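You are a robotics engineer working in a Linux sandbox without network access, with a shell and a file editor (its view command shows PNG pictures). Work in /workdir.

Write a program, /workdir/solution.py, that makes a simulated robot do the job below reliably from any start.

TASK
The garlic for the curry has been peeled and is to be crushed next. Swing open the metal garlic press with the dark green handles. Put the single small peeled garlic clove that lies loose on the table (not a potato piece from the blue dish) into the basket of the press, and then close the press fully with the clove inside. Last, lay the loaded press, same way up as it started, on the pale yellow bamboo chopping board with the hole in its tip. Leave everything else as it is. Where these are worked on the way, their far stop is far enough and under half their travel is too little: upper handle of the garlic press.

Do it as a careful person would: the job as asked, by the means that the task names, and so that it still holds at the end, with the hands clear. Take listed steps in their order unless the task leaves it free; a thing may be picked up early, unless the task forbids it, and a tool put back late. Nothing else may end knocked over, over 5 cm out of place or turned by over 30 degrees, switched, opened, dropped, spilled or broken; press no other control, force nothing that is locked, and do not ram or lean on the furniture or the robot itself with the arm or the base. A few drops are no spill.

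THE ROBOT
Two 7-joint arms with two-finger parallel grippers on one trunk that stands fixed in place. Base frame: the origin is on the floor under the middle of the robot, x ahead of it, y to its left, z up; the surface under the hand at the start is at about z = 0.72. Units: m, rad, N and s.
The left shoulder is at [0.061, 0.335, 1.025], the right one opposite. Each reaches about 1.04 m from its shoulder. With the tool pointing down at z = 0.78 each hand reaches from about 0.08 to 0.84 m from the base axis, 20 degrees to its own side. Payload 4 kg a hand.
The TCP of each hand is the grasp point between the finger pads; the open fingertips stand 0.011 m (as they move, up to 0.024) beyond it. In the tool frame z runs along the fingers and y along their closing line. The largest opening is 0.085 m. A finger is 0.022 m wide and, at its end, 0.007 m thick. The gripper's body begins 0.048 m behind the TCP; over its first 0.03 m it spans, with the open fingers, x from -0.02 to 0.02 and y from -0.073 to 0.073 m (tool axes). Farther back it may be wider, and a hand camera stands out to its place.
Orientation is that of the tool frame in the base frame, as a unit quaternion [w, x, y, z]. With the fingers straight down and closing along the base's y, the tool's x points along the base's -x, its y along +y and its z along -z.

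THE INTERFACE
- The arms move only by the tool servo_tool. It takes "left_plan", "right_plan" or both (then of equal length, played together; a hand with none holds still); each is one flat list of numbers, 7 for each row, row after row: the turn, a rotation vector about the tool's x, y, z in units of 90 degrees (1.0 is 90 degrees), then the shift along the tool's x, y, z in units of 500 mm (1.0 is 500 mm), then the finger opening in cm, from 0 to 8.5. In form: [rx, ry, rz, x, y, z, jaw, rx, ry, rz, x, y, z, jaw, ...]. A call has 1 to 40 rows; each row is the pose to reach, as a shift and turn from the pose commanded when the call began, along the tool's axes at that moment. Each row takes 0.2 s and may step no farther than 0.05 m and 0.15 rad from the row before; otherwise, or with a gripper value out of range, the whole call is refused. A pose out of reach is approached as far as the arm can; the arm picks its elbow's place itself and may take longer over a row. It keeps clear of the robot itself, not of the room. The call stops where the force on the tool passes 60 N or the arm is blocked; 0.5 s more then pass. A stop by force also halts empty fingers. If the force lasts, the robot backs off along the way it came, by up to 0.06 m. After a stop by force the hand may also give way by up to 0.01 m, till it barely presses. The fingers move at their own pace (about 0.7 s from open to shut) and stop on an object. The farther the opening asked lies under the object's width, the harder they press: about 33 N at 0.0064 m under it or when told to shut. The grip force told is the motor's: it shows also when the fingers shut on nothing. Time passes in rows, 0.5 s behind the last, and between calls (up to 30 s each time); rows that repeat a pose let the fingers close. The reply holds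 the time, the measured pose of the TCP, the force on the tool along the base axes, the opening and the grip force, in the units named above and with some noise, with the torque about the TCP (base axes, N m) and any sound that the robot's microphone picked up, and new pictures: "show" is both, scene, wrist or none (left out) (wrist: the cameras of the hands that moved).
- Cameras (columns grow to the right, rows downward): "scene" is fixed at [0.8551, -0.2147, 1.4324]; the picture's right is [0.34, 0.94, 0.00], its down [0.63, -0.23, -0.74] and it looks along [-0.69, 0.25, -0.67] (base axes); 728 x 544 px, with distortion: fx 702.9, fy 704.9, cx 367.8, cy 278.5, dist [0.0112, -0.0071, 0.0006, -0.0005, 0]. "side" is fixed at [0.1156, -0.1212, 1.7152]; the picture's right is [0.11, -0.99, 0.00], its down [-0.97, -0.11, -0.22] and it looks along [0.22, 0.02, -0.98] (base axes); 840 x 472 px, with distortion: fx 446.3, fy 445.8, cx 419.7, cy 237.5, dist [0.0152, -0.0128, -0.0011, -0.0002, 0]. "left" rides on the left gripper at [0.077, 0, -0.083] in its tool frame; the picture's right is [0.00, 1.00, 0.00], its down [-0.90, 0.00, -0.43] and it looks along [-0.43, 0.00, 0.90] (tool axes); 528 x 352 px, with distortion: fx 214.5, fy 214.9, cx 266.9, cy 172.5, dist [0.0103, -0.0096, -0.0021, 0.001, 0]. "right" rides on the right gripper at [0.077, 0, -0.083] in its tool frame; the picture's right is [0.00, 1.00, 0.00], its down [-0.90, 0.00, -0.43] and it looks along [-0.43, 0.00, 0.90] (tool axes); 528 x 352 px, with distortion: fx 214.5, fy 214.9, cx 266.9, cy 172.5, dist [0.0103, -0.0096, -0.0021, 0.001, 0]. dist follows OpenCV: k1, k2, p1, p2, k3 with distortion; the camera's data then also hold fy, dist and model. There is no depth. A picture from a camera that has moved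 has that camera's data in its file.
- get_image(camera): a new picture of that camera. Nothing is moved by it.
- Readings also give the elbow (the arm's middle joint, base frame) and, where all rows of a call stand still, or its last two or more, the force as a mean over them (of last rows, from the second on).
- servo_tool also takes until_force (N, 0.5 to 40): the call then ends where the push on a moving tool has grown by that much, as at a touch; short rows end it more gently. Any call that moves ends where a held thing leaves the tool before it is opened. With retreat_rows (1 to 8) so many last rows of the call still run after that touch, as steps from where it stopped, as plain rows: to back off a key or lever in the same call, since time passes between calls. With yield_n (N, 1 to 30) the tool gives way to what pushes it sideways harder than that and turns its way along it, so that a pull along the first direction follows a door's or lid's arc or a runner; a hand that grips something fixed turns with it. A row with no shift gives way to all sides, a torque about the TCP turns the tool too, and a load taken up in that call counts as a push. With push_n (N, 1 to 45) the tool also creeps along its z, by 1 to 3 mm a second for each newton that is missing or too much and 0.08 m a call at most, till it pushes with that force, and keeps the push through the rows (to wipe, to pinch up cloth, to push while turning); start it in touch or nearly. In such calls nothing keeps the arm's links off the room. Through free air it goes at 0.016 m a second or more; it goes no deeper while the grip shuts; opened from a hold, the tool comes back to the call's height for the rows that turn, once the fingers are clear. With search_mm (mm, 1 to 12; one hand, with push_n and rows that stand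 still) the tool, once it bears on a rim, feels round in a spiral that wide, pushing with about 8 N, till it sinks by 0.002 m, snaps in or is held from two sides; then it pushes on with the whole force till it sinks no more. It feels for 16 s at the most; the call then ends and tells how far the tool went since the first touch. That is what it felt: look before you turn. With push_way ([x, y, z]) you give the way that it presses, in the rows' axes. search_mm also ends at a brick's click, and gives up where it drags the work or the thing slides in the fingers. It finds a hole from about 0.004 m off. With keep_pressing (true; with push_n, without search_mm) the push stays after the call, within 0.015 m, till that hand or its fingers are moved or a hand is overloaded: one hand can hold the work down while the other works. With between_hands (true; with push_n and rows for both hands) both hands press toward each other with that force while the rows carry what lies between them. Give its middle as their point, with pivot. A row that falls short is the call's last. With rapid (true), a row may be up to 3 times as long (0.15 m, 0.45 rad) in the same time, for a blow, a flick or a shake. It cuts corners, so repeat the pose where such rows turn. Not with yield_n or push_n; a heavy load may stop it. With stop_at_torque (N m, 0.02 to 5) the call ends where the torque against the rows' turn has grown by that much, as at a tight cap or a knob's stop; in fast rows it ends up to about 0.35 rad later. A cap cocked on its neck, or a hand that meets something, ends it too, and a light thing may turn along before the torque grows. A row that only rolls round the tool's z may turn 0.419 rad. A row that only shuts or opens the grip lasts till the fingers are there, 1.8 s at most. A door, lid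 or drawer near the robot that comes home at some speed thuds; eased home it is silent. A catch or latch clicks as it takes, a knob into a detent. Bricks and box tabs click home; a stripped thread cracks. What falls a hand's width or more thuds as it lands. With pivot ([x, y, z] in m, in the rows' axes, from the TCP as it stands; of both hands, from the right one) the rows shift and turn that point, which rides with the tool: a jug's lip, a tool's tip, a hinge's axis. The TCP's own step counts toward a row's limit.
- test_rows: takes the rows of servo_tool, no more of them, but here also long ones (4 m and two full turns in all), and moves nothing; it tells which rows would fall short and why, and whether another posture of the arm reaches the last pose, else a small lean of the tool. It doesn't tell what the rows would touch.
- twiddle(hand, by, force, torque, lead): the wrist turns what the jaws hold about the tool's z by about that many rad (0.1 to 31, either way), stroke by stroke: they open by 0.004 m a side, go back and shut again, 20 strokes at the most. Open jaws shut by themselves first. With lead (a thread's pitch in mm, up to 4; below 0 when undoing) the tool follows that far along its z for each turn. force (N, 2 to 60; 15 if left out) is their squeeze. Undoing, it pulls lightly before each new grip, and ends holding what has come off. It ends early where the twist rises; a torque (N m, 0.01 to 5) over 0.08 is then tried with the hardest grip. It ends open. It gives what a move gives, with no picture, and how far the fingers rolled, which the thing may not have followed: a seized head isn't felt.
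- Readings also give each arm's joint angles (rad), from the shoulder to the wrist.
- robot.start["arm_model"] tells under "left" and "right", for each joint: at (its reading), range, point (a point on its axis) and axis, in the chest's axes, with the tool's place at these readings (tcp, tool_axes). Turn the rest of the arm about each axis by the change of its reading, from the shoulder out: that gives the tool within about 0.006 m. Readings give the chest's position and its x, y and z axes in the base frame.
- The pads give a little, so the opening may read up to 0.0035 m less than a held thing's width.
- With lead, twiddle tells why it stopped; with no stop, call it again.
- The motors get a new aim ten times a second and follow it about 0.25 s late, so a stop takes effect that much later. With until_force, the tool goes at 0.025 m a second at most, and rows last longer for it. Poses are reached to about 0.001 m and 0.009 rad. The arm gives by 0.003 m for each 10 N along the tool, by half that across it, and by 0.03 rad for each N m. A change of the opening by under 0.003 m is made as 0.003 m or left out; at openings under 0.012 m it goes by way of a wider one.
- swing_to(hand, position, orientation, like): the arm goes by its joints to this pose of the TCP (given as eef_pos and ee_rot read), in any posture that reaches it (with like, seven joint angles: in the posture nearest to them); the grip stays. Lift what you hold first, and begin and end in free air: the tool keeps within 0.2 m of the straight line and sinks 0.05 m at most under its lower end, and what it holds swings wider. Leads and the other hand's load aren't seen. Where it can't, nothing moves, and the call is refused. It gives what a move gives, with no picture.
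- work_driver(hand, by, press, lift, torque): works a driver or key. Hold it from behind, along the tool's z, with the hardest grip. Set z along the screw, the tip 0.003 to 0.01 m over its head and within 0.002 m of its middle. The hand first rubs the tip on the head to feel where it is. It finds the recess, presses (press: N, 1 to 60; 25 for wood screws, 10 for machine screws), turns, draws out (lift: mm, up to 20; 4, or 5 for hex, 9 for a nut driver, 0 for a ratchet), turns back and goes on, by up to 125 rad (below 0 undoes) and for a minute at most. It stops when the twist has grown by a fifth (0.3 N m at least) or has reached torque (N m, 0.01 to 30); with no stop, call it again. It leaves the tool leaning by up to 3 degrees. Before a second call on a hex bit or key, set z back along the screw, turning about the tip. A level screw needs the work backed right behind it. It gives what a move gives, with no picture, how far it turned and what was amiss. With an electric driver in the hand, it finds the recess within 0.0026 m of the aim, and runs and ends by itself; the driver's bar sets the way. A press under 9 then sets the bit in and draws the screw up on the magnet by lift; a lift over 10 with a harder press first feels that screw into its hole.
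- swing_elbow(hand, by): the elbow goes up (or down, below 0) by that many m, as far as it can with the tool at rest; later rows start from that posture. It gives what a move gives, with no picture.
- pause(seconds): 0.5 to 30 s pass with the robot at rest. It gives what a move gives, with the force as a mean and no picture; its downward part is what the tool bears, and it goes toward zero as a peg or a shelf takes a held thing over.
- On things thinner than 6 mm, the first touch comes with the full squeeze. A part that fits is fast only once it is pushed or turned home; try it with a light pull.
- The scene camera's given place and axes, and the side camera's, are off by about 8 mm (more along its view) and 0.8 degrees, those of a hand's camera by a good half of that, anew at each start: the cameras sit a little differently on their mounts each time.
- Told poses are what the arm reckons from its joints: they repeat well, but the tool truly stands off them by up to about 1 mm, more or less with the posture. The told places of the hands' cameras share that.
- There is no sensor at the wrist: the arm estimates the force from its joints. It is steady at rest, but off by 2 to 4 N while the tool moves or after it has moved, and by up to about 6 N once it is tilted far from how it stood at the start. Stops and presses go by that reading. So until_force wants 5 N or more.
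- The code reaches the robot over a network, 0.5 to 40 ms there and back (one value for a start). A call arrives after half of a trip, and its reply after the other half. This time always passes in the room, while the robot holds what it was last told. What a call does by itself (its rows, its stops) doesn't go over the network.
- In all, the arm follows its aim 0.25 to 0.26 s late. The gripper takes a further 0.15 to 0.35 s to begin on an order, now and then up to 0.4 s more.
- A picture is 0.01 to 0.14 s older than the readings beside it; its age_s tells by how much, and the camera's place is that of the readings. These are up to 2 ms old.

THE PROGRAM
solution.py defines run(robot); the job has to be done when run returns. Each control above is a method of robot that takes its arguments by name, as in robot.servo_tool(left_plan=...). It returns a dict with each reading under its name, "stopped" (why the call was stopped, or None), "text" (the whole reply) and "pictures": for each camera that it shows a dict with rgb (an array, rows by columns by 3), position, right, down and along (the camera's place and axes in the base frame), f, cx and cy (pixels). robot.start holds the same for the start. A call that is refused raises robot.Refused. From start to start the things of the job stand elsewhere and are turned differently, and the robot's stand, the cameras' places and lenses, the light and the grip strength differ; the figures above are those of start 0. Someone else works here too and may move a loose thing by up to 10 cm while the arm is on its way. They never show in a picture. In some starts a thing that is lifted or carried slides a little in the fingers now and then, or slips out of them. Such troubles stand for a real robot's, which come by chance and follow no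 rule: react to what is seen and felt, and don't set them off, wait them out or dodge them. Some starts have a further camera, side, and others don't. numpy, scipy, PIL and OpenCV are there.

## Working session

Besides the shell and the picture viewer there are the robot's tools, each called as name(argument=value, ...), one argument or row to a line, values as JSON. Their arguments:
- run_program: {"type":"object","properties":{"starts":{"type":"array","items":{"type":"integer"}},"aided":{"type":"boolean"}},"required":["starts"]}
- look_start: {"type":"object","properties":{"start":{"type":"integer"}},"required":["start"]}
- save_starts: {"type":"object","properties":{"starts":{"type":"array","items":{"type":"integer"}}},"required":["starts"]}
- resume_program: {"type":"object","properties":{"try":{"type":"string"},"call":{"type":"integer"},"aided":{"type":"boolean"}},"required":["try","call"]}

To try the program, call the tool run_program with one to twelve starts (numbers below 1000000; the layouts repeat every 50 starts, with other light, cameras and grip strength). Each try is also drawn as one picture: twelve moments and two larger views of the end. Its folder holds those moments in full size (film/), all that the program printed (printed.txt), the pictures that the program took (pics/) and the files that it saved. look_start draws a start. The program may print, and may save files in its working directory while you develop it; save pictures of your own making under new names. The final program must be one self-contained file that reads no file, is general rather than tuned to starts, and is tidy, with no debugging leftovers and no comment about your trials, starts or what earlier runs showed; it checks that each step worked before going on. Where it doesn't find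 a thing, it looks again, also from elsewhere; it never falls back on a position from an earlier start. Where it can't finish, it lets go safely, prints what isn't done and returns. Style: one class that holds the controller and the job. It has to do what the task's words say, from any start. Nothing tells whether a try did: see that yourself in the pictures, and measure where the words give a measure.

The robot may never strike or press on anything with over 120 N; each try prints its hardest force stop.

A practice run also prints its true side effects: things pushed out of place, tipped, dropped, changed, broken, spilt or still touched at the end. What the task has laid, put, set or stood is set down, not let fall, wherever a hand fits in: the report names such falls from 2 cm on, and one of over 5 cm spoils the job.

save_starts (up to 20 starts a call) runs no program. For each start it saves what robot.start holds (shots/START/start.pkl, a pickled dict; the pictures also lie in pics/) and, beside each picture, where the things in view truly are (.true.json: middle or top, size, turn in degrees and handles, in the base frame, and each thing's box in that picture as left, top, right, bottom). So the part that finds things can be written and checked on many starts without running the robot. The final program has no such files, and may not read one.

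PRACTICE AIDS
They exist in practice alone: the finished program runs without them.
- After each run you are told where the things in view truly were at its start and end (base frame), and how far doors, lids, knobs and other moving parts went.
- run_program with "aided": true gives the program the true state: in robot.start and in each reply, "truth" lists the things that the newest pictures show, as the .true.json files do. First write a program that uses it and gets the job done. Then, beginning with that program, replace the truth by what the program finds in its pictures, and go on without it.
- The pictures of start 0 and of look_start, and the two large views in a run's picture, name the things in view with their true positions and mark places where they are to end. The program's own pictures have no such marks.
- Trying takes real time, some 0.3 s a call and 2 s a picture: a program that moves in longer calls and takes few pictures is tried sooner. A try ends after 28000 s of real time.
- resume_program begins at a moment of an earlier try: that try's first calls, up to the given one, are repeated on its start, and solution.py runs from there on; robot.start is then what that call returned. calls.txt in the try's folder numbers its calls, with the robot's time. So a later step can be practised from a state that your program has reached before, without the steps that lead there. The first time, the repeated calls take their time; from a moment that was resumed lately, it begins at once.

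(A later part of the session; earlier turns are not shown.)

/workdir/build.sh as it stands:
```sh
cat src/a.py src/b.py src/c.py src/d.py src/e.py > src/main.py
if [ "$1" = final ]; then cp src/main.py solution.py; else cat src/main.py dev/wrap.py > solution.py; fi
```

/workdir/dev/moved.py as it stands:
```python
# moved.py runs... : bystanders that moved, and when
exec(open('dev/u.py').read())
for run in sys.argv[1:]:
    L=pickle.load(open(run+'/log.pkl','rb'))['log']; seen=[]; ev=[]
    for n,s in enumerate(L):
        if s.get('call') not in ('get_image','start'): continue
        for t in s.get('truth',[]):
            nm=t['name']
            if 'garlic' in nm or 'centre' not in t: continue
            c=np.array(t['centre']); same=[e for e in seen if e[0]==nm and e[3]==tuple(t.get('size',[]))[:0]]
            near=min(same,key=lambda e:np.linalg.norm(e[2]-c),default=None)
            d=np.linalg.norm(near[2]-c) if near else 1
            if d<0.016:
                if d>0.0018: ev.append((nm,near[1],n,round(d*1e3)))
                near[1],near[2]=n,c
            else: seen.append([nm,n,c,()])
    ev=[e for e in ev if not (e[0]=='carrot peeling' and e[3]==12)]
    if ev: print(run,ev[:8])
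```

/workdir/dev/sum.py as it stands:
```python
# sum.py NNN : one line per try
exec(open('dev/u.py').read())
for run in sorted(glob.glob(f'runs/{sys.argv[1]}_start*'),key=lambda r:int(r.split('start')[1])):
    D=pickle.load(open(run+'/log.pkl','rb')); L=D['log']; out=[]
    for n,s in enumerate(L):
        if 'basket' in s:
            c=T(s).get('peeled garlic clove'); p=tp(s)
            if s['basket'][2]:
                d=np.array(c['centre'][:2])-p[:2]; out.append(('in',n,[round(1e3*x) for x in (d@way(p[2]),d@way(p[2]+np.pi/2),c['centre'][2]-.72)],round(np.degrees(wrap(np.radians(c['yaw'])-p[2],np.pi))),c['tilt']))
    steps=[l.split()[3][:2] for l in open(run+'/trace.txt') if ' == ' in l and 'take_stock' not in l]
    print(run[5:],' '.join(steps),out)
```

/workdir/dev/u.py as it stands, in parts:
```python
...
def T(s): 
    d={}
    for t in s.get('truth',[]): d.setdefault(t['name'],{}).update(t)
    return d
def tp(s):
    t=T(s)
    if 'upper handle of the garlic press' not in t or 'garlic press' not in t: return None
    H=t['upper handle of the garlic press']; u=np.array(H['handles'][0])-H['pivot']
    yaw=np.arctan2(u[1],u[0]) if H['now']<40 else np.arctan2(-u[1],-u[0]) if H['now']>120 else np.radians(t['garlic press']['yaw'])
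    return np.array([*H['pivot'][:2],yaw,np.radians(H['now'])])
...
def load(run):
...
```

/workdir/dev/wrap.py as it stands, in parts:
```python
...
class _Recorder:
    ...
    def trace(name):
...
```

```bash
cd /workdir && bash build.sh && python3 dev/sum.py 042; python3 dev/gaps.py runs/042_* | grep ':'; python3 dev/moved.py runs/042_start65 | cut -c1-400; python3 - <<'EOF'
exec(open('dev/u.py').read())
for run,a,b in (('042_start65',160,200),('042_start71',165,200)):
    L=pickle.load(open(f'runs/{run}/log.pkl','rb'))['log']; print(run)
    for l in open(f'runs/{run}/trace.txt'):
        w=l.split(); n=int(w[0])
        if a<=n<=b:
            P=T(L[n]).get('garlic press',{})
            print('  ',n,w[2],l.split('->')[-1].split(' w ')[0].strip()[:34] if '->' in l else w[3],'hand'+l.split('hand')[1][:34] if 'hand' in l else '',P.get('centre'),P.get('tilt'))
EOF
```

```text
042_start51 su op le op op lo cl cr la le la le la le la le [('in', 98, [27, 3, 11], -27, 7)]
042_start55 su op le op op lo cl cr la le la le la le [('in', 99, [31, -4, 11], 13, 7)]
042_start65 su op le op le op op lo cl cr la le la le la le [('in', 109, [31, 2, 11], -3, 7)]
042_start71 su op le op op lo cl cr la le la le la le la le [('in', 100, [27, 6, 11], -12, 7)]
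042_start74 su op le op op lo cl cr la le la le la le [('in', 95, [31, -1, 11], 0, 7)]
042_start117 su op le op op lo cl cr la le la le la le [('in', 103, [31, 5, 11], 0, 7)]
042_start51 lay_:2@155/box/h6
042_start55 lay_:10@167/layer/l22
042_start65 open:-16@52/skin/h6
runs/042_start65 [('onion skin', 50, 53, 6), ('onion skin', 50, 53, 6), ('carrot peeling', 50, 53, 10), ('carrot peeling', 53, 53, 11), ('outer onion layer', 50, 53, 2), ('carrot peeling', 53, 56, 11), ('carrot peeling', 56, 56, 11), ('carrot peeling', 56, 58, 11)]
042_start65
   160 see_press [0.4778, 0.1876, 4.5205, 0.0] hand [0.4996, 0.1338, 0.25, 2.9313, 0. [0.463, 0.102, 0.745] 5
   160 == lay_on_board  [0.463, 0.102, 0.745] 5
   163 see_board [0.5231, 0.1889, 2.0267] hand [0.5227, 0.1882, 0.2492, 2.2009,  [0.463, 0.102, 0.745] 5
   166 follow_press [0.4795, 0.1847, 4.5151, 0.0] hand [0.4588, 0.0879, 0.1498, 1.3754,  [0.463, 0.102, 0.745] 5
   168 follow_press [0.4795, 0.1892, 4.5166, 0.0] hand [0.4596, 0.0845, 0.0803, 1.3754,  [0.463, 0.102, 0.745] 5
   171 follow_press [0.4811, 0.1843, 4.5011, 0.0] hand [0.4602, 0.0892, 0.0272, 1.3754,  [0.463, 0.102, 0.745] 5
   172 grasp None hand [0.4603, 0.089, 0.0282, 1.3754, 0 [0.463, 0.102, 0.745] 5
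   174 press_sag -0.002102591830408354 hand [0.4603, 0.0885, 0.0678, 1.3754,  [0.464, 0.102, 0.785] 5
   176 press_sag -0.002036091886720215 hand [0.4847, 0.1102, 0.0676, 1.7237,  [0.483, 0.123, 0.785] 5
   176 carry None hand [0.4847, 0.1102, 0.0676, 1.7237,  [0.483, 0.123, 0.785] 5
   177 see_board None hand [0.4847, 0.1102, 0.0676, 1.7237,  [0.483, 0.123, 0.785] 4
   179 press_sag -0.0020769600797906837 hand [0.4846, 0.1101, 0.0688, 1.7237,  [0.483, 0.123, 0.786] 4
   181 press_sag -0.0021489777085072354 hand [0.4592, 0.0846, 0.0679, 1.3667,  [0.462, 0.098, 0.785] 4
   181 carry None hand [0.4592, 0.0846, 0.0679, 1.3667,  [0.462, 0.098, 0.785] 4
   181 == let_go  [0.462, 0.098, 0.785] 4
   185 == take_stock  [0.463, 0.098, 0.745] 5
   188 see_press [0.4816, 0.1809, 4.5071, 0.0] hand [0.5001, 0.1342, 0.2499, 2.9393,  [0.463, 0.098, 0.745] 5
   188 see_board [0.523, 0.1887, 2.0346] hand [0.5001, 0.1342, 0.2499, 2.9393,  [0.463, 0.098, 0.745] 5
   188 == lay_on_board  [0.463, 0.098, 0.745] 5
   191 see_board [0.5234, 0.1888, 2.0295] hand [0.5233, 0.1884, 0.2497, 2.1991,  [0.463, 0.098, 0.745] 5
   194 follow_press [0.48, 0.1796, 4.5052, 0.0] hand [0.4609, 0.081, 0.1493, 1.3682, - [0.463, 0.098, 0.745] 5
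   196 follow_press [0.4802, 0.1875, 4.5092, 0.0] hand [0.4587, 0.0801, 0.0804, 1.3598,  [0.463, 0.098, 0.745] 5
   199 follow_press [0.481, 0.1797, 4.4922, 0.0] hand [0.4594, 0.088, 0.0271, 1.371, -0 [0.463, 0.098, 0.745] 5
   200 grasp None hand [0.4592, 0.0877, 0.0274, 1.3682,  [0.462, 0.098, 0.745] 5
042_start71
   165 == take_stock  [0.449, 0.09, 0.745] 5
   168 see_press [0.4496, 0.1781, -1.6133, 0.0] hand [0.4821, 0.1262, 0.25, 3.0476, 0. [0.449, 0.09, 0.745] 5
   168 == lay_on_board  [0.449, 0.09, 0.745] 5
   171 see_board [0.5235, 0.1886, 2.0255] hand [0.5229, 0.1883, 0.2499, 2.1991,  [0.449, 0.09, 0.745] 5
   174 follow_press [0.4588, 0.1738, 4.6023, 0.0] hand [0.445, 0.076, 0.15, 1.5312, 0.0] [0.449, 0.09, 0.745] 5
   176 follow_press [0.4582, 0.174, 4.6035, 0.0] hand [0.4473, 0.0725, 0.0801, 1.4633,  [0.449, 0.09, 0.745] 5
   179 follow_press [0.4591, 0.1735, 4.6015, 0.0] hand [0.4471, 0.0737, 0.0269, 1.4633,  [0.449, 0.09, 0.745] 5
   180 grasp None hand [0.4472, 0.0736, 0.0273, 1.4633,  [0.449, 0.09, 0.745] 5
   182 press_sag 0.0346190339843469 hand [0.4469, 0.073, 0.093, 1.4604, 0. [0.451, 0.094, 0.758] 13
   182 == let_go  [0.451, 0.094, 0.758] 13
   186 == take_stock  [0.45, 0.09, 0.745] 5
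   189 see_press [0.4569, 0.1762, 4.6086, 0.0] hand [0.4834, 0.1256, 0.2505, 3.0336,  [0.45, 0.09, 0.745] 5
   189 == lay_on_board  [0.45, 0.09, 0.745] 5
   192 see_board [0.5243, 0.1894, 2.0334] hand [0.5797, 0.2287, 0.25, 2.1991, 0. [0.45, 0.09, 0.745] 5
   195 follow_press [0.4595, 0.1738, 4.5956, 0.0] hand [0.4464, 0.0744, 0.1491, 1.4689,  [0.45, 0.09, 0.745] 5
   197 follow_press [0.461, 0.1815, 4.5894, 0.0] hand [0.4477, 0.0728, 0.0799, 1.452, 0 [0.45, 0.09, 0.745] 5
   200 follow_press [0.4603, 0.1737, 4.589, 0.0] hand [0.4483, 0.0801, 0.027, 1.4505, - [0.45, 0.09, 0.745] 5
```

```bash
cd /workdir && cut -c1-170 runs/042_start65/trace.txt | sed 's/ w .*hand/ hand/' | awk '$1>=30 && $1<=58'; python3 - <<'EOF'
exec(open('dev/u.py').read())
L=pickle.load(open('runs/042_start65/log.pkl','rb'))['log']
ns=[n for n in range(34,57) if L[n].get('call')=='get_image']; print(ns,[None if tp(L[n]) is None else tp(L[n]).round(3).tolist() for n in ns])
ims=[L[n]['pictures']['left']['rgb'] for n in ns[-5:-1]]
cv2.imwrite('/tmp/t.png',np.vstack([np.hstack(ims[:2]),np.hstack(ims[2:4])])[...,::-1])
EOF
```

```text
31 52.4 == take_stock
34 58.5    see_press -> [0.4308, 0.0925, -1.6699, 0.0] hand [0.4512, 0.0447, 0.2494, 3.1336, -0.006] 
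34 58.5 == open_press
34 58.5    work_place -> [0.4, 0.14, 4.4506, 0.0] hand [0.4512, 0.0447, 0.2494, 3.1336, -0.006] 
37 65.6    follow_press -> [0.4281, 0.0906, 4.6329, 0.0] hand [0.4212, -0.009, 0.1504, 1.4676, -0.0028] 
39 67.0    follow_press -> [0.4848, 0.0912, 4.9303, 0.0] hand [0.4194, -0.0112, 0.0798, 1.4901, 0.0072] 
39 67.0 == let_go
42 70.9 == take_stock
45 77.1    see_press -> [0.4984, 0.0934, 4.9293, 0.0] hand [0.5238, 0.0538, 0.2503, 3.358, 0.002] 
45 77.1 == open_press
45 77.1    work_place -> [0.4, 0.14, 4.4506, 0.0] hand [0.5238, 0.0538, 0.2503, 3.358, 0.002] 
48 83.9    follow_press -> [0.4945, 0.0901, 4.9604, 0.0] hand [0.5198, -0.0057, 0.1503, 1.7833, 0.0066] 
50 85.3    follow_press -> [0.4965, 0.0907, 4.9429, 0.0] hand [0.5195, -0.009, 0.0805, 1.8174, -0.0032] 
53 88.9    follow_press -> [0.4967, 0.0905, 4.9432, 0.0] hand [0.5195, -0.0088, 0.0271, 1.8018, 0.0028] 
54 90.3    grasp -> None hand [0.5193, -0.0087, 0.028, 1.8034, 0.0028] 
56 92.2    press_sag -> -0.00020263748220082645 hand [0.4904, 0.0014, 0.0678, 1.6047, -0.0] 
58 94.0    press_sag -> -0.0002940657074805425 hand [0.4316, 0.0216, 0.0681, 1.3126, 0.0028] 
[34, 37, 39, 45, 48, 50, 53, 56] [[0.429, 0.091, -1.659, -0.0], [0.429, 0.091, -1.659, -0.0], [0.496, 0.091, -1.339, -0.0], [0.496, 0.091, -1.339, -0.0], [0.496, 0.091, -1.339, -0.0], [0.496, 0.091, -1.339, -0.0], [0.496, 0.091, -1.339, -0.0], [0.487, 0.104, -1.537, -0.0]]
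```

View /tmp/t.png

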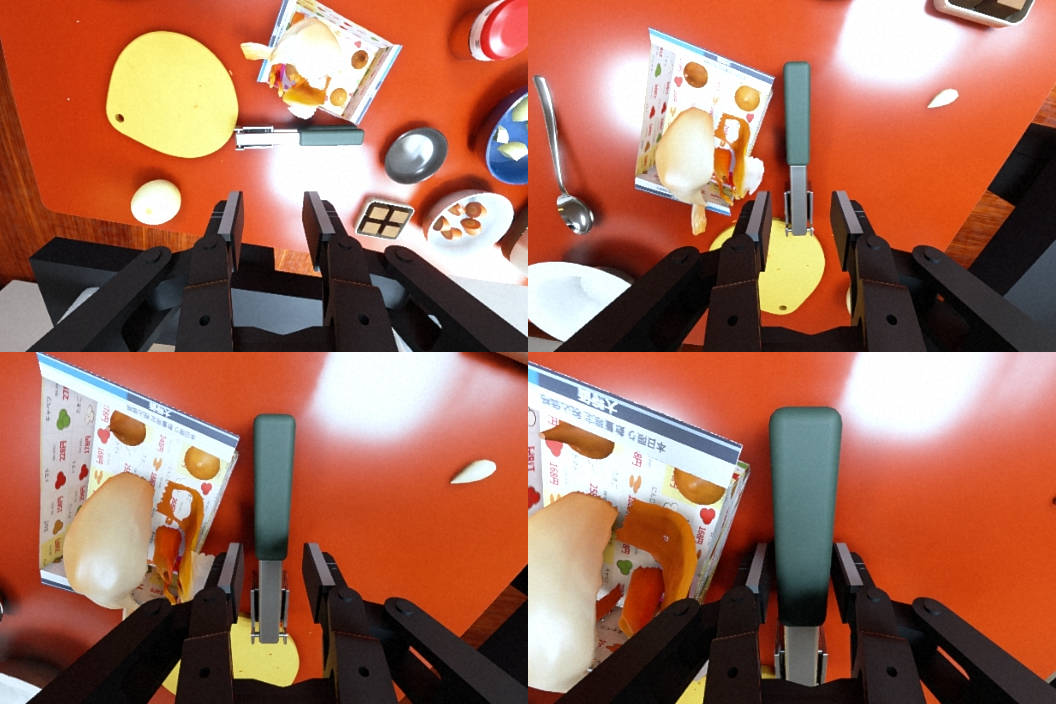

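```bash
cd /workdir && cat build.sh && wc -l src/*.py && cat src/a.py src/b.py
```

```text
cat src/a.py src/b.py src/c.py src/d.py src/e.py > src/main.py
if [ "$1" = final ]; then cp src/main.py solution.py; else cat src/main.py dev/wrap.py > solution.py; fi
   189 src/a.py
    99 src/b.py
   393 src/c.py
   182 src/d.py
   235 src/e.py
  1098 src/main.py
  2196 total
"""Open a garlic press, load it with a clove, close it and lay it on the chopping board.

The left arm does all the work and sees with its own hand camera. The press is first laid where
the arm can follow the whole swing of the upper handle with a firm grip. After each step the
program looks at the result and picks the next step from what it sees.

Heights are counted from the table top. A hand pose is (x, y, height, yaw, lean), a press pose is
(x, y, heading, opening) at its hinge, and the clove and the board each have (x, y, heading).
"""
from collections import Counter
from functools import partial
from itertools import product
from types import SimpleNamespace

import cv2
import numpy as np
from scipy import ndimage
from scipy.spatial.transform import Rotation

# The robot. The hand camera's mount is in the tool frame; its axes are right, down and along.
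TABLE = 0.72
LEFT_SHOULDER = np.array([0.061, 0.335])
RIGHT_PARKED = np.array([0.33, -0.52, 0.40, 0.0, 0.0])
TWIST_LIMIT = 2.8
MOUNT = np.array([0.0768, 0.0, -0.0827])
MOUNT_AXES = np.array([[0.0, -0.9026, -0.4305], [1.0, 0.0, 0.0], [0.0, -0.4305, 0.9026]])
JAW_READY, JAW_PRESS, JAW_CLOVE = 0.034, 0.012, 0.0085
TRAVEL_HEIGHT = 0.25
CARRY_LIFT = 0.04
TOUCH_FORCE = 10.0
SURVEY = np.array([[0.33, 0.16, 0.28, 0.0, 0.0], [0.33, -0.09, 0.28, 0.0, 0.0],
                   [0.47, -0.07, 0.28, 3.1, 0.0], [0.47, 0.19, 0.28, 3.1, 0.0]])
SEARCH = np.array([[0.36, 0.26, 0.26, 1.6, 0.0], [0.52, 0.22, 0.26, 1.6, 0.0], [0.50, -0.02, 0.26, 1.6, 0.0],
                   [0.33, -0.18, 0.26, 1.6, 0.0], [0.30, 0.04, 0.22, 0.3, 0.0], [0.46, -0.12, 0.26, 0.0, 0.0],
                   [0.38, 0.02, 0.26, 3.9, 0.0]])

# The press. Its parts are (on the upper handle, from, to, half width, bottom, top, chamfer).
PARTS = [(True, 0.0875, 0.177, 0.011, 0.026, 0.038, 0.002),
         (False, 0.0875, 0.177, 0.011, 0.001, 0.013, 0.002),
         (True, -0.0055, 0.0875, 0.0085, 0.027, 0.034, 0.001),
         (False, 0.049, 0.0875, 0.0085, 0.004, 0.010, 0.001),
         (False, 0.006, 0.049, 0.016, 0.002, 0.026, 0.0005)]
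HINGE_HEIGHT = 0.030
PRESS_LENGTH = 0.178
SLEEVE_LENGTH = 0.09
BASKET = 0.028
RIM_HEIGHT = 0.026
SHUT, AJAR, WIDE_OPEN = np.radians([5, 22, 125])
CARRY_GRIP = 0.102
HANDLE_GRIP = 0.14
HANDLE_PUSH = 0.15
HANDLE_LEAN = np.radians(50)

# The board is a round body that runs out into a tip; its radii go round from the tip.
BOARD_RADII = 0.001 * np.array([108, 104, 95, 89, 86, 84, 84, 84, 85, 85, 86, 87, 88, 88, 88, 87, 87, 86,
                                85, 85, 85, 85, 85, 85, 85, 85, 86, 86, 86, 86, 87, 88, 90, 92, 97, 105])
BOARD_HEIGHT = 0.010
BOARD_HOLE = 0.0905

# The part of the table that is mapped, and the heights at which free room is mapped.
MAP_CORNER = np.array([0.10, -0.45])
MAP_SIZE = np.array([0.72, 0.96])
CELL = 0.003
LEVEL = 0.01
LEVELS = 12

# The least matches at which a thing counts as seen.
PRESS_MATCH = 0.36
BOARD_MATCH = 0.35
CLOVE_MATCH = 0.2

ATTEMPTS = 8


def way(yaw):
    return np.stack([np.cos(yaw), np.sin(yaw)], -1)


def wrap(angle, period=2 * np.pi):
    return (angle + period / 2) % period - period / 2


def ramp(value, full):
    return np.clip(value / full, 0, 1)


def columns(*values):
    return np.stack(np.broadcast_arrays(*values), -1).astype(float)


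def along(thing, distance):
    """The place at that distance from a thing's origin, along its heading."""
    return thing[..., :2] + np.asarray(distance)[..., None] * way(thing[..., 2])


def has_moved(before, now, length, tolerance=0.008):
    ends = np.array([0, length])
    return np.linalg.norm(along(before, ends) - along(now, ends), axis=1).max() > tolerance


def at_height(place, height):
    return columns(place[..., 0], place[..., 1], TABLE + height)


def easy_yaw(place):
    """The hand's yaw that puts the arm's last joint in the middle of its range."""
    return np.pi + np.arctan2(place[..., 1] - LEFT_SHOULDER[1], place[..., 0] - LEFT_SHOULDER[0])


def hand_pose(place, height, yaw, lean=0.0):
    return columns(place[..., 0], place[..., 1], height, easy_yaw(place) + wrap(yaw - easy_yaw(place)), lean)


def viewpoint(place, yaw):
    return hand_pose(np.clip(place[:2], [0.27, -0.22], [0.58, 0.34]), TRAVEL_HEIGHT, yaw)


def raised(pose, height):
    return np.r_[pose[:2], height, pose[3:]]


def upright_above(pose):
    return np.r_[pose[:2], max(pose[2], TRAVEL_HEIGHT), pose[3], 0]


def twist(pose):
    return abs(pose[..., 3] - easy_yaw(pose))


def tool_axes(pose):
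    """Fingers down, leant about their closing line; the camera is on the side away from the yaw."""
    return Rotation.from_euler("ZY", pose[..., 3:]).as_matrix() @ np.diag([-1.0, 1.0, -1.0])


def finger_reach(opening):
    """How far the fingertips stand beyond the TCP; they run on links, so it varies."""
    def link(width):
        return np.sqrt(0.05715 ** 2 - (width / 2 - 0.0053) ** 2)
    return 0.011 + link(opening) - link(0.085)


def hand_bulk(opening):
    """The underside of the hand as discs (x, y, z, radius) in the tool frame."""
    side = [(0.005, opening / 2 + 0.001, 0.024, 0.008), (-0.005, opening / 2 + 0.001, 0.024, 0.008),
            (0.0, opening / 2 + 0.016, -0.015, 0.014), (0.0, 0.048, -0.048, 0.02)]
    middle = [(0.0, 0.0, -0.048, 0.037), (0.08, 0.0, -0.075, 0.022), (0.045, 0.0, -0.075, 0.025),
              (-0.035, 0.0, -0.075, 0.022), (0.03, 0.0, -0.13, 0.055), (0.0, 0.0, -0.13, 0.055)]
    return np.vstack([side, np.array(side) * [1, -1, 1, 1], middle])


def sample(image, pixels):
    return ndimage.map_coordinates(image, [pixels[..., 1], pixels[..., 0]], order=1, mode="nearest")


def disc(diameter):
    return cv2.getStructuringElement(cv2.MORPH_ELLIPSE, (diameter, diameter))


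def cover(mask, pixels, value):
    hull = cv2.convexHull(np.round(np.clip(pixels, -4000, 4000)).astype(np.int32))
    cv2.fillConvexPoly(mask, hull, value)


def blobs(mask, smallest):
    labels, _ = ndimage.label(mask)
    return [labels == label for label in np.flatnonzero(np.bincount(labels.ravel()) >= smallest) if label]


def extent(blob, corner, cell):
    """Middle, heading, length and width of a blob in a picture that is laid onto the table."""
    places = corner + np.argwhere(blob) * cell
    axes = np.linalg.eigh(np.cov(places.T))[1][:, ::-1]
    low, high = (places @ axes).min(0), (places @ axes).max(0)
    return axes @ (low + high) / 2, np.arctan2(axes[1, 0], axes[0, 0]), *(high - low + cell)


class GarlicPressJob:
    def __init__(self, robot):
        self.robot = robot
        self.reply = robot.start
        self.jaw = 0.085
        self.resting_height = None
        self.mount = np.zeros(6)
        self.room = self.table_edge = None
        self.press = self.clove = self.board = None
        self.empty_basket = None
        self.settled = self.clove_taken = self.loaded = self.crushed = False
        self.crushing_force = 32.0

    # ------------------------------------------------------------------ moving

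    def measured(self):
        w, x, y, z = self.reply["left_ee_rot"]
        return np.array(self.reply["left_eef_pos"]), Rotation.from_quat([x, y, z, w]).as_matrix()

    def where(self):
        place, axes = self.measured()
        yaw = np.arctan2(-axes[0, 1], axes[1, 1])
        return hand_pose(place, place[2] - TABLE, yaw, np.arctan2(-axes[:2, 2] @ way(yaw), -axes[2, 2]))

    @staticmethod
    def path(poses, step):
        between = []
        for start, end in zip(poses, poses[1:]):
            change = end - start
            count = max(np.linalg.norm(change[:3]) / step, np.linalg.norm(change[3:]) / 0.13, 1)
            between.extend(np.linspace(start, end, int(np.ceil(count)) + 1)[1:])
        return np.array(between)

    def rows(self, poses):
        place, axes = self.measured()
        turns = Rotation.from_matrix(axes.T @ tool_axes(poses)).as_rotvec() / (np.pi / 2)
        shifts = (at_height(poses, poses[:, 2]) - place) @ axes / 0.5
        return np.c_[turns, shifts, np.full(len(poses), 100 * self.jaw)].ravel().tolist()

    def move(self, *goals, step=0.03, touch=None):
        """Move through the poses. With touch (N), tell whether a touch ended the move early."""
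        poses = self.path([self.where(), *goals], step)
        for start in range(0, len(poses), 39):
            part = poses[start:start + 39]
            feeling = {"until_force": touch} if touch else {}
            self.reply = self.robot.servo_tool(left_plan=self.rows(np.vstack([part, part[-1]])), **feeling)
            if self.reply["stopped"] and touch:
                return True
            if self.reply["stopped"]:
                raise RuntimeError(f"the arm stopped ({self.reply['stopped']})")
            if np.linalg.norm(self.where()[:3] - part[-1, :3]) > 0.015:
                raise RuntimeError("the arm fell short of its aim")
        return False

    def swing(self, side, pose, posture):
        x, y, z, w = Rotation.from_matrix(tool_axes(pose)).as_quat().tolist()
        self.reply = self.robot.swing_to(hand=side, position=at_height(pose, pose[2]).tolist(),
                                         orientation=[w, x, y, z], like=[float(angle) for angle in posture])

    def rise(self):
        here = self.where()
        if here[2] < TRAVEL_HEIGHT - 0.01:
            self.move(upright_above(here))

    def go_to(self, goal):
        """Lead the empty hand to the goal; unless that is close by, over everything and elbow up."""
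        here = self.where()
        if np.linalg.norm(goal[:2] - here[:2]) > 0.02 or abs(goal[3:] - here[3:]).max() > 0.25:
            self.rise()
            middle = easy_yaw(goal)
            self.swing("left", upright_above(goal), [np.pi - middle, 0.4, 0, 1.6, 0, 1.1, middle - goal[3]])
        self.move(goal)

    def grip(self, opening):
        self.jaw = opening
        self.reply = self.robot.servo_tool(left_plan=[0.0] * 6 + [100 * opening])

    def holds(self):
        return self.reply["left_gripper_width"] > self.jaw + 0.002

    def reach_round(self, hold, name):
        """Bring the open fingers round a thing; they may find the board under it."""
        if self.move(hold, step=0.008, touch=TOUCH_FORCE):
            here = self.where()
            if abs(here[2] - hold[2] - BOARD_HEIGHT / 2) > 0.006 or hold[4] != 0:
                raise RuntimeError(f"the fingers met something on their way to {name}")
            self.move(raised(here, here[2] + 0.002))

    def grasp(self, name, opening, widest):
        self.grip(opening)
        if not self.holds() or self.reply["left_gripper_width"] > widest:
            raise RuntimeError(f"the fingers did not close on {name}")

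    def set_down(self, hold, opening):
        self.move(hold, step=0.004, touch=TOUCH_FORCE)
        self.grip(opening)
        self.resting_height = None

    def back_off(self, distance):
        here = self.where()
        self.move(here - distance * np.r_[tool_axes(here)[:, 2], 0, 0], step=0.015)

    def let_go(self):
        """Put down what is carried, open the fingers and lift the hand clear."""
        if self.resting_height is not None and self.holds():
            self.move(raised(self.where(), self.resting_height), step=0.004, touch=TOUCH_FORCE)
        self.resting_height = None
        self.grip(np.clip(self.reply["left_gripper_width"] + 0.008 * self.holds(), JAW_READY, 0.085).item())
        if self.where()[2] < TRAVEL_HEIGHT - 0.01:
            self.back_off(0.04)
            self.rise()
```

```bash
cd /workdir && cat src/c.py
```

```text
    # ------------------------------------------------------------------ the camera

    def look(self, vantage=None):
        if vantage is not None:
            self.go_to(vantage)
        return self.make_view({**self.reply, **self.robot.get_image(camera="left")})

    def make_view(self, reply):
        """The left picture with its camera, the colour measures in use and what the hand leaves free."""
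        picture = reply["pictures"]["left"]
        tool = np.stack([picture["right"], picture["down"], picture["along"]], 1) @ MOUNT_AXES.T
        smooth = cv2.GaussianBlur(picture["rgb"].astype(np.float32), (0, 0), 0.7)
        red, green, blue = cv2.split(smooth)
        redness = (red - green) / (red + green + 20)
        greenness = (2 * green - red - blue) / (red + green + blue + 30)
        dull = ramp(0.9 * np.percentile(red, 98) - red, 20) * ramp(0.08 - redness, 0.03)
        view = SimpleNamespace(
            picture=picture, tool=tool, tcp=np.array(reply["left_eef_pos"]),
            jaw=reply["left_gripper_width"], red=red, green=green, redness=redness,
            glow=1.7 * red - 0.7 * blue, yellow=np.minimum(red, green) - blue,
            sleeve=dull * ramp(greenness, 0.03), vivid=dull * ramp(greenness - 0.03, 0.03))
        view.free = self.beside_gripper(view)
        return view

    @staticmethod
    def project_tool(view, points, mount):
        """Pixels of points in the tool frame; mount is the camera's offset (m) and twist (rad)."""
        axes = MOUNT_AXES @ Rotation.from_rotvec(mount[3:6]).as_matrix()
        seen = (points - MOUNT - MOUNT_AXES @ mount[:3]) @ axes
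        depth = np.maximum(seen[..., 2], 0.005)
        x, y = seen[..., 0] / depth, seen[..., 1] / depth
        picture = view.picture
        k1, k2, p1, p2, k3 = picture.get("dist", np.zeros(5))
        r2 = np.minimum(x * x + y * y, 3.0)
        gain = 1 + r2 * (k1 + r2 * (k2 + r2 * k3))
        near = r2 < 3.0
        column = x * gain + near * (2 * p1 * x * y + p2 * (r2 + 2 * x * x))
        row = y * gain + near * (2 * p2 * x * y + p1 * (r2 + 2 * y * y))
        return np.stack([picture["f"] * column + picture["cx"],
                         picture.get("fy", picture["f"]) * row + picture["cy"]], -1)

    def project(self, view, points, mount=None):
        return self.project_tool(view, (points - view.tcp) @ view.tool, self.mount if mount is None else mount)

    def beside_gripper(self, view):
        inner, tip = view.jaw / 2, finger_reach(view.jaw)
        finger = [(0.012, inner + y, tip + z) for y in (-0.001, 0.009) for z in (0.001, -0.04)]
        links = [(0.014, inner - 0.001, tip - 0.034), (0.014, inner + 0.03, tip - 0.036),
                 (0.02, inner - 0.002, tip - 0.04), (0.02, 0.003, -0.055), (0.014, 0.075, -0.065)]
        clove = [(0.017, y, tip + z) for y in (0, inner) for z in (0.003, -0.012)]
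        free = np.ones(view.red.shape, np.uint8)
        for part, side in product(map(np.array, [finger, links] + [clove] * (view.jaw < 0.018)), (1, -1)):
            corners = np.vstack([part * [1, side, 1], part * [-1, side, 1]])
            cover(free, self.project_tool(view, corners, self.mount), 0)
        return cv2.erode(free, np.ones((5, 5), np.uint8), borderValue=0).astype(np.float32)

    def shade(self, view, parts):
        """The pixels that convex parts cover, with a small margin."""
        mask = np.zeros(view.red.shape, np.uint8)
        for pixels in self.project(view, parts):
            cover(mask, pixels, 1)
        return cv2.dilate(mask, disc(7)) > 0

    def from_above(self, view, images, height, corner=MAP_CORNER, size=MAP_SIZE, cell=CELL):
        """Pictures laid onto a level plane, indexed [x, y], and last the cells that they really show."""
        x, y = (corner[k] + cell * np.arange(round(size[k] / cell)) for k in (0, 1))
        pixels = self.project(view, columns(x[:, None], y, TABLE + height)).astype(np.float32)
        *laid, free = (cv2.remap(image, pixels, None, cv2.INTER_LINEAR) for image in (*images, view.free))
        return *laid, free > 0.99

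    # ------------------------------------------------------------------ fitting outlines

    @staticmethod
    def silhouette(view, pixels):
        """Points on the visible outline of convex parts: (corner, next corner, share, outward normal).

        The end of a sleeve counts as outline against the bar that comes out of it.
        """
        size = pixels.shape[1]
        hulls = [size * index + cv2.convexHull(part.astype(np.float32), returnPoints=False)[:, 0]
                 for index, part in enumerate(pixels)]
        first, second = np.concatenate(hulls), np.concatenate([np.roll(hull, -1) for hull in hulls])
        pixels = pixels.reshape(-1, 2)
        sides = pixels[second] - pixels[first]
        lengths = np.hypot(*sides.T) + 1e-9
        outward = sides[:, ::-1] * [1, -1] / lengths[:, None]
        counts = np.minimum(lengths // 3, 80).astype(int)
        edge = np.repeat(np.arange(len(first)), counts)
        share = np.concatenate([(np.arange(count) + 0.5) / max(count, 1) for count in counts])[:, None]
        points = pixels[first[edge]] + sides[edge] * share
        keep = sample(view.free, points) > 0.99
        owner = first // size
        outside = (((points + 2 * outward[edge])[:, None] - pixels[first]) * outward).sum(2)
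        for part in range(len(hulls)):
            sleeve_end = (owner[edge] < 2) & (part == owner[edge] + 2)
            keep &= (outside[:, owner == part] >= 0).any(1) | sleeve_end
        return first[edge][keep], second[edge][keep], share[keep], outward[edge][keep]

    @staticmethod
    def outline_points(pixels, outline):
        first, second, share, _ = outline
        pixels = pixels.reshape(-1, 2)
        return pixels[first] * (1 - share) + pixels[second] * share

    @staticmethod
    def edges_near(image, points, normals, reach):
        """Offsets along the normals to the sharpest dark-to-bright step, and its strength."""
        steps = np.arange(-reach, reach + 0.01, 0.5)
        line = points[:, None] + normals[:, None] * steps[:, None]
        half = 0.75 * normals[:, None]
        rise = sample(image, line + half) - sample(image, line - half)
        best, top = rise.argmax(1), rise.max(1)
        weight = np.clip(rise - 0.6 * top[:, None], 0, None) * (abs(steps - steps[best, None]) < 2)
        offsets = (weight * steps).sum(1) / (weight.sum(1) + 1e-9)
        return offsets, top * (best > 0) * (best < len(steps) - 1)

    def snap(self, models, guess, spread, reaches):
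        """Move parameters until the outlines of models lie on the edges in their pictures.

        A model is a picture, a function from the parameters to the pixels of its corners, and one
        from these pixels to its outline. spread is how far each parameter may be from the guess.
        """
        values, stiffness = np.array(guess, float), 1 / np.square(spread)
        for reach in reaches:
            slopes, gaps, weights = [], [], []
            for image, corners, outline_of in models:
                outline = outline_of(corners(values))
                points, *nudged = (self.outline_points(corners(values + nudge), outline)
                                   for nudge in 1e-5 * np.eye(len(values) + 1, len(values), -1))
                offsets, strength = self.edges_near(image, points, outline[3], reach)
                slopes.append(((np.array(nudged) - points) * outline[3]).sum(2).T / 1e-5)
                gaps.append(offsets)
                weights.append(np.clip(strength / 40, 0, 1) ** 2)
            slopes, gaps, weights = np.vstack(slopes), np.concatenate(gaps), np.concatenate(weights)
            change = np.zeros(len(values))
            for _ in range(6):
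                trust = weights / (1 + np.square((gaps - slopes @ change) / (0.25 * reach)))
                change = np.linalg.solve(slopes.T @ (slopes * trust[:, None]) + np.diag(stiffness),
                                         slopes.T @ (trust * gaps) + stiffness * (guess - values))
            values += change
        return values

    def edge_match(self, model, values):
        """Share of a model's outline that its picture bears out; a short outline counts less."""
        image, corners, outline_of = model
        outline = outline_of(corners(values))
        offsets, strength = self.edges_near(image, self.outline_points(corners(values), outline), outline[3], 3)
        return (np.clip(strength / 30, 0, 1) * (abs(offsets) < 1.8)).sum() / (len(offsets) + 25)

    def finger_model(self, view):
        """Edges of the wide open fingers; the parameters are the camera's mount."""
        inner, outer, tip = 0.0423, 0.0502, finger_reach(0.085)
        ends = np.array([(0.0105, outer - 0.001, tip), (0.0105, inner + 0.002, tip),
                         (0.007, inner, tip + 0.0005), (-0.007, inner, tip + 0.0005),
                         (-0.0092, inner, tip - 0.006), (-0.0092, inner, tip - 0.032),
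                         (0.0105, outer, tip - 0.008), (0.0105, outer, tip - 0.001)])
        ends = np.vstack([ends, (ends * [1, -1, 1])[::-1]])
        first = np.repeat(np.arange(0, len(ends), 2), 10)
        share = np.tile(np.linspace(0, 1, 10), len(ends) // 2)[:, None]
        pixels = self.project_tool(view, ends, np.zeros(6))
        sides = pixels[first + 1] - pixels[first]
        outline = first, first + 1, share, sides[:, ::-1] * [-1, 1] / np.hypot(*sides.T)[:, None]
        return view.glow, partial(self.project_tool, view, ends), lambda pixels: outline

    def calibrate_by_fingers(self, views):
        """Find where the camera really sits on the hand."""
        models = [self.finger_model(view) for view in views]
        _, corners, outline_of = models[0]
        outline = outline_of(None)
        shifts = np.mgrid[-10:11, -10:11, -18:19:2, :1, :1, :1].reshape(6, -1).T * 0.001
        points = np.array([self.outline_points(corners(shift), outline) for shift in shifts])
        contrast = sum(np.clip(sample(view.glow, points + 2 * outline[3])
                               - sample(view.glow, points - 2 * outline[3]), -20, 60).mean(1) for view in views)
        self.mount = self.snap(models, shifts[contrast.argmax()], [0.003] * 3 + [0.002] * 3, (3, 2, 2))
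        for view in views:
            view.free = self.beside_gripper(view)

    def calibrate_by_board(self, views):
        """Find how the camera is twisted: the board has to lie at one place in all the views."""
        def corners(view, values):
            return self.project(view, self.board_parts(values[6:]), values)

        models = [self.finger_model(view) for view in views]
        models += [(-view.green, partial(corners, view), partial(self.silhouette, view)) for view in views]
        spread = [0.003] * 3 + [0.005] * 3 + [0.01, 0.01, 0.1]
        values = self.snap(models, np.r_[self.mount, self.board], spread, (4, 3, 2, 2))
        self.mount, self.board = values[:6], values[6:]

    # ------------------------------------------------------------------ seeing the press

    def floor_under(self, press):
        middle = along(press, PRESS_LENGTH / 2)
        on_board = self.board is not None and np.linalg.norm(middle - self.board[:2]) < BOARD_RADII.min()
        return BOARD_HEIGHT * on_board

    @staticmethod
    def press_parts(press, floor):
        """The corners of the press's parts in the base frame, sixteen for each part."""
        lower, upper = Rotation.from_euler("ZY", [[press[2], 0], [press[2], -press[3]]]).as_matrix()
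        parts = []
        for swings, start, end, half, bottom, top, cut in PARTS:
            section = [(half, bottom + cut), (half, top - cut), (half - cut, top), (half - cut, bottom)]
            corners = [(u, side * v, z - HINGE_HEIGHT) for u in (start, end) for side in (1, -1) for v, z in section]
            parts.append(np.array(corners) @ (upper if swings else lower).T)
        return np.array(parts) + at_height(press, floor + HINGE_HEIGHT)

    def press_colours(self, view, press, floor):
        """How well green sleeves, a grey bar and the basket's walls show where they should."""
        tops = self.press_parts(press, floor)[:, 2::4].reshape(-1, 2, 2, 3).mean(2)
        share = np.linspace(0.06, 0.94, 12)[:, None]
        pixels = self.project(view, tops[:, :1] * (1 - share) + tops[:, 1:] * share)
        shown = sample(view.free, pixels) > 0.99
        green, vivid, redness = (sample(image, pixels) for image in (view.sleeve, view.vivid, view.redness))
        grey = ramp(0.3 - redness, 0.15) * (1 - 0.7 * vivid)
        sleeves, bars = ([0], [2]) if press[3] < np.pi / 3 else ([0, 1], [3])
        across = np.linspace(-0.019, 0.019, 20)[:, None] * way(press[2] + np.pi / 2)
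        pixels = self.project(view, at_height(along(press, [[0.015], [0.028], [0.04]]) + across, floor + RIM_HEIGHT))
        walls = np.clip(abs(np.diff(sample(view.green, pixels))).sum(1) / 100, 0, 1)
        walls_shown = (sample(view.free, pixels) > 0.99).all(1)
        return min((green * shown)[sleeves].sum() / (shown[sleeves].sum() + 0.5),
                   ((grey * shown)[bars].sum() + 0.6) / (shown[bars].sum() + 1),
                   ((walls * walls_shown).sum() + 0.45) / (walls_shown.sum() + 0.5))

    def fit_press(self, view, guess, swings=False):
        """The pose near a guess and how well it fits. Seen from below, the press shows no colours."""
        floor = self.floor_under(guess)
        model = (view.glow, lambda press: self.project(view, self.press_parts(press, floor)),
                 partial(self.silhouette, view))
        press = self.snap([model], guess, [0.02, 0.02, 0.2, 0.2 if swings else 1e-4], (8, 5, 3, 2))
        press[3] = np.clip(press[3], 0, WIDE_OPEN) if swings else guess[3]
        colours = self.press_colours(view, press, floor) if view.tool[2, 2] < -0.5 else 0.8
        return self.edge_match(model, press) * colours, press

    def press_guesses(self, view):
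        """Poses that would explain the green patches in a view."""
        for opening, height, slant in ((0, 0.032, 1), (AJAR, 0.08, np.cos(AJAR)), (WIDE_OPEN, 0.008, 1)):
            *greens, shown = self.from_above(view, [view.sleeve, view.vivid], height)
            patches = [patch for green in greens for patch in
                       sorted(blobs(ndimage.binary_opening((green > 0.5) & shown), 40), key=np.sum)[-2:]]
            for middle, axis, length, _ in (extent(patch, MAP_CORNER, CELL) for patch in patches):
                hidden = abs(SLEEVE_LENGTH - length) / 2
                for heading, slide in product((axis, axis + np.pi), (hidden, -hidden) if hidden > 0.005 else (0,)):
                    to_hinge = slant * (PRESS_LENGTH - SLEEVE_LENGTH / 2) + slide
                    yield np.r_[middle - to_hinge * way(heading), heading, opening]

    def see_press(self, views):
        """The pose that has its basket in view, fits best and leaves the least green unexplained."""
        known = [] if self.press is None else [np.r_[self.press[:3], opening] for opening in
                                               (0, 0.7 * AJAR, 1.4 * AJAR, WIDE_OPEN)]
        fits = [(0, None)]
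        for view in views:
            green = ndimage.binary_opening(view.sleeve * view.free > 0.5, disc(5))
            for guess in (*known, *self.press_guesses(view)):
                swings = 0 < guess[3] < WIDE_OPEN
                match, press = self.fit_press(view, guess, swings)
                basket = self.project(view, at_height(along(press, [BASKET]), RIM_HEIGHT))
                if match > PRESS_MATCH and sample(view.free, basket).all():
                    sleeves = self.shade(view, self.press_parts(press, self.floor_under(press))[:2])
                    press[3] *= press[3] > SHUT
                    fits.append((match + 0.3 * np.sum(green & sleeves) / (green.sum() + 1) - 0.04 * swings, press))
        return max(fits, key=lambda fit: fit[0])[1]

    def follow_press(self, view):
        """The press near its last known pose and as far open; None if the view doesn't show it.

        A level view along the press tells its distance too roughly to correct a small error.
        """
        slid = [np.r_[guess[:3], self.press[3]] for guess in self.press_guesses(view)
                if abs(wrap(guess[2] - self.press[2])) < 0.8 and abs(guess[3] - self.press[3]) < AJAR / 2]
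        fits = [(PRESS_MATCH, None)]
        for guess in (self.press, *slid):
            match, press = self.fit_press(view, guess)
            if view.tool[2, 2] > -0.5:
                depth = (press - self.press)[:2] @ way(press[2])
                press[:2] -= np.clip(depth, -0.012, 0.012) * way(press[2])
            fits.append((match + 0.08 * (not has_moved(self.press, press, PRESS_LENGTH)), press))
        return max(fits, key=lambda fit: fit[0])[1]

    def press_sag(self, view, flip):
        """How far the carried press has slid down in the fingers."""
        here = self.where()
        heading, lift, opening = here[3] - flip, here[2] - self.resting_height, self.press[3]
        model = (view.glow, lambda values: self.project(view, self.press_parts(np.r_[values[:3], opening], values[3])),
                 partial(self.silhouette, view))
        guesses = [np.r_[here[:2] - CARRY_GRIP * way(heading), heading, lift - sag] for sag in (0, 0.012, 0.025)]
        fits = [self.snap([model], guess, [0.001, 0.001, 0.03, 0.02], (6, 4, 3, 2)) for guess in guesses]
        return lift - max(fits, key=lambda fit: self.edge_match(model, fit) - 8 * abs(lift - fit[3]))[3]

    def basket_is_filled(self, view):
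        """Whether a pale lump has come into the basket since it was last known to be empty."""
        across = np.arange(-11, 12)[:, None, None] * 0.001 * way(self.press[2] + np.pi / 2)
        pixels = self.project(view, at_height(along(self.press, BASKET + np.arange(-15, 16) * 0.001) + across, 0.012))
        green = sample(view.green, pixels)
        basket = ndimage.gaussian_filter(green + 2 * sample(view.yellow, pixels), 1.5) / np.median(green)
        if not self.clove_taken:
            self.empty_basket = basket
        change = basket - self.empty_basket
        return ndimage.minimum_filter(change - np.median(change), footprint=disc(5)).max() > 0.35

    # ------------------------------------------------------------------ seeing the board and the clove

    @staticmethod
    def board_parts(board):
        angles = board[2] + np.linspace(0, 2 * np.pi, len(BOARD_RADII), endpoint=False)
        rim = board[:2] + BOARD_RADII[:, None] * way(angles)
        return np.vstack([at_height(rim, BOARD_HEIGHT), at_height(rim, 0.4 * BOARD_HEIGHT)])[None]

    def board_guesses(self, view):
        """Poses where a pale patch has the board's shape."""
        red, green, yellow, shown = self.from_above(view, [view.red, view.green, view.yellow], BOARD_HEIGHT)
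        pale = np.clip((green - 0.5 * red) / 50, 0, 1) * (0.6 + 0.4 * np.clip(yellow / 25, 0, 1))
        evidence = ((pale - 0.5) * shown).astype(np.float32)
        x, y = np.mgrid[-42:43, -42:43] * CELL
        headings = np.linspace(0, 2 * np.pi, len(BOARD_RADII), endpoint=False)
        scores = []
        for heading in headings:
            beyond = np.hypot(x, y) - np.interp(np.arctan2(y, x) - heading, headings, BOARD_RADII, period=2 * np.pi)
            hole = np.hypot(x - BOARD_HOLE * np.cos(heading), y - BOARD_HOLE * np.sin(heading)) < 0.005
            shape = (beyond < 0.015) * np.where(beyond < 0, 0.3 + 0.7 * (beyond > -0.015), -1) - 6 * hole
            scores.append(cv2.filter2D(evidence, -1, shape, borderType=cv2.BORDER_CONSTANT))
        best = np.max(scores, 0)
        peaks = np.argwhere(best == ndimage.maximum_filter(best, 25))
        for i, j in sorted(peaks, key=lambda peak: best[tuple(peak)])[-2:]:
            yield np.r_[MAP_CORNER + CELL * np.array([i, j]), headings[np.argmax([s[i, j] for s in scores])]]

    def fit_board(self, view, guess):
        model = -view.green, lambda board: self.project(view, self.board_parts(board)), partial(self.silhouette, view)
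        board = self.snap([model], guess, [0.02, 0.02, 0.1], (10, 6, 4, 3))
        return self.edge_match(model, board), board

    def shows_hole(self, view, board):
        around = np.vstack([[0, 0], 0.012 * way(np.arange(6) * np.pi / 3)])
        pixels = self.project(view, at_height(along(board, BOARD_HOLE) + around, BOARD_HEIGHT))
        green = sample(view.green, pixels)
        return sample(view.free, pixels).min() > 0.99 and green[0] < 0.85 * np.median(green[1:])

    def see_board(self, views):
        """Away from its last known place, the board has to show its hole to be believed."""
        known = [] if self.board is None else [self.board]
        fits = [(BOARD_MATCH, None)]
        for view in views:
            for guess in (*known, *self.board_guesses(view)):
                match, board = self.fit_board(view, guess)
                if known and not has_moved(self.board, board, 0.05) or self.shows_hole(view, board):
                    fits.append((match, board))
        return max(fits, key=lambda fit: fit[0])[1]

    def cloves_in(self, view):
        """Sharp pale lumps of a clove's size with bare table round them, each with how sure that is."""
        cell = CELL / 2
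        press = self.shade(view, self.press_parts(self.press, self.floor_under(self.press))).astype(np.float32)
        redness, green, press, shown = self.from_above(view, [view.redness, view.green, press], 0.0055, cell=cell)
        shown &= press < 0.5
        table = cv2.morphologyEx(redness * shown, cv2.MORPH_CLOSE, disc(19))
        for blob in blobs((redness < 0.55 * table) & (table > 0.1) & shown, 50):
            middle, heading, length, width = extent(blob, MAP_CORNER, cell)
            if not (0.016 < length < 0.038 and 0.008 < width < 0.024):
                continue
            distance = cv2.distanceTransform((~blob).astype(np.uint8), cv2.DIST_L2, 3)
            ring = (distance > 2) & (distance < 5) & shown
            around, inside = np.median(redness[ring]) if ring.any() else 0, np.median(redness[blob])
            if inside > 0.3 * around or np.median(green[blob]) < np.median(green[ring]):
                continue
            bare = np.mean(redness[ring] > 0.5 * around)
            whole = shown[(distance > 0) & (distance < 2)].mean()
            size = np.exp(-np.square((length - 0.027) / 0.009) - np.square((width - 0.015) / 0.007))
            loose = middle[0] > self.table_edge - 0.005 and self.room[0][self.cells(middle)] > -0.01
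            yield size * bare ** 4 * whole ** 4 * (1 if loose else 0.3), np.r_[middle, heading]

    def see_clove(self, views):
        """A lump counts where the clove was last seen, or where two views agree on it."""
        lumps = [lump for view in views for lump in self.cloves_in(view) if lump[0] > CLOVE_MATCH]
        known = [] if self.clove is None else [(0.5, self.clove)]
        votes = [(0, 0, None)]
        for own, clove in lumps:
            agreeing = [sure for sure, other in lumps + known if np.linalg.norm(other[:2] - clove[:2]) < 0.008]
            if len(agreeing) > 1:
                votes.append((sum(agreeing), own, clove))
        return max(votes, key=lambda vote: vote[:2])[2]

    def search(self, see, name, views, last_seen=None):
        """What see finds in the views; failing that, it looks from nearby and then from all round."""
        nearby = [] if last_seen is None else [
            viewpoint(last_seen[:2] + offset, yaw) for offset, yaw in (([0, 0], 2.2), ([0, 0.04], 0.7), ([0.04, -0.04], 3.6))]
        found = see(views)
        for vantage in (*nearby, *SEARCH):
            if found is None:
                views.append(self.look(vantage))
                found = see(views)
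        if found is None:
            raise RuntimeError(f"{name} is nowhere to be seen")
        return found
```

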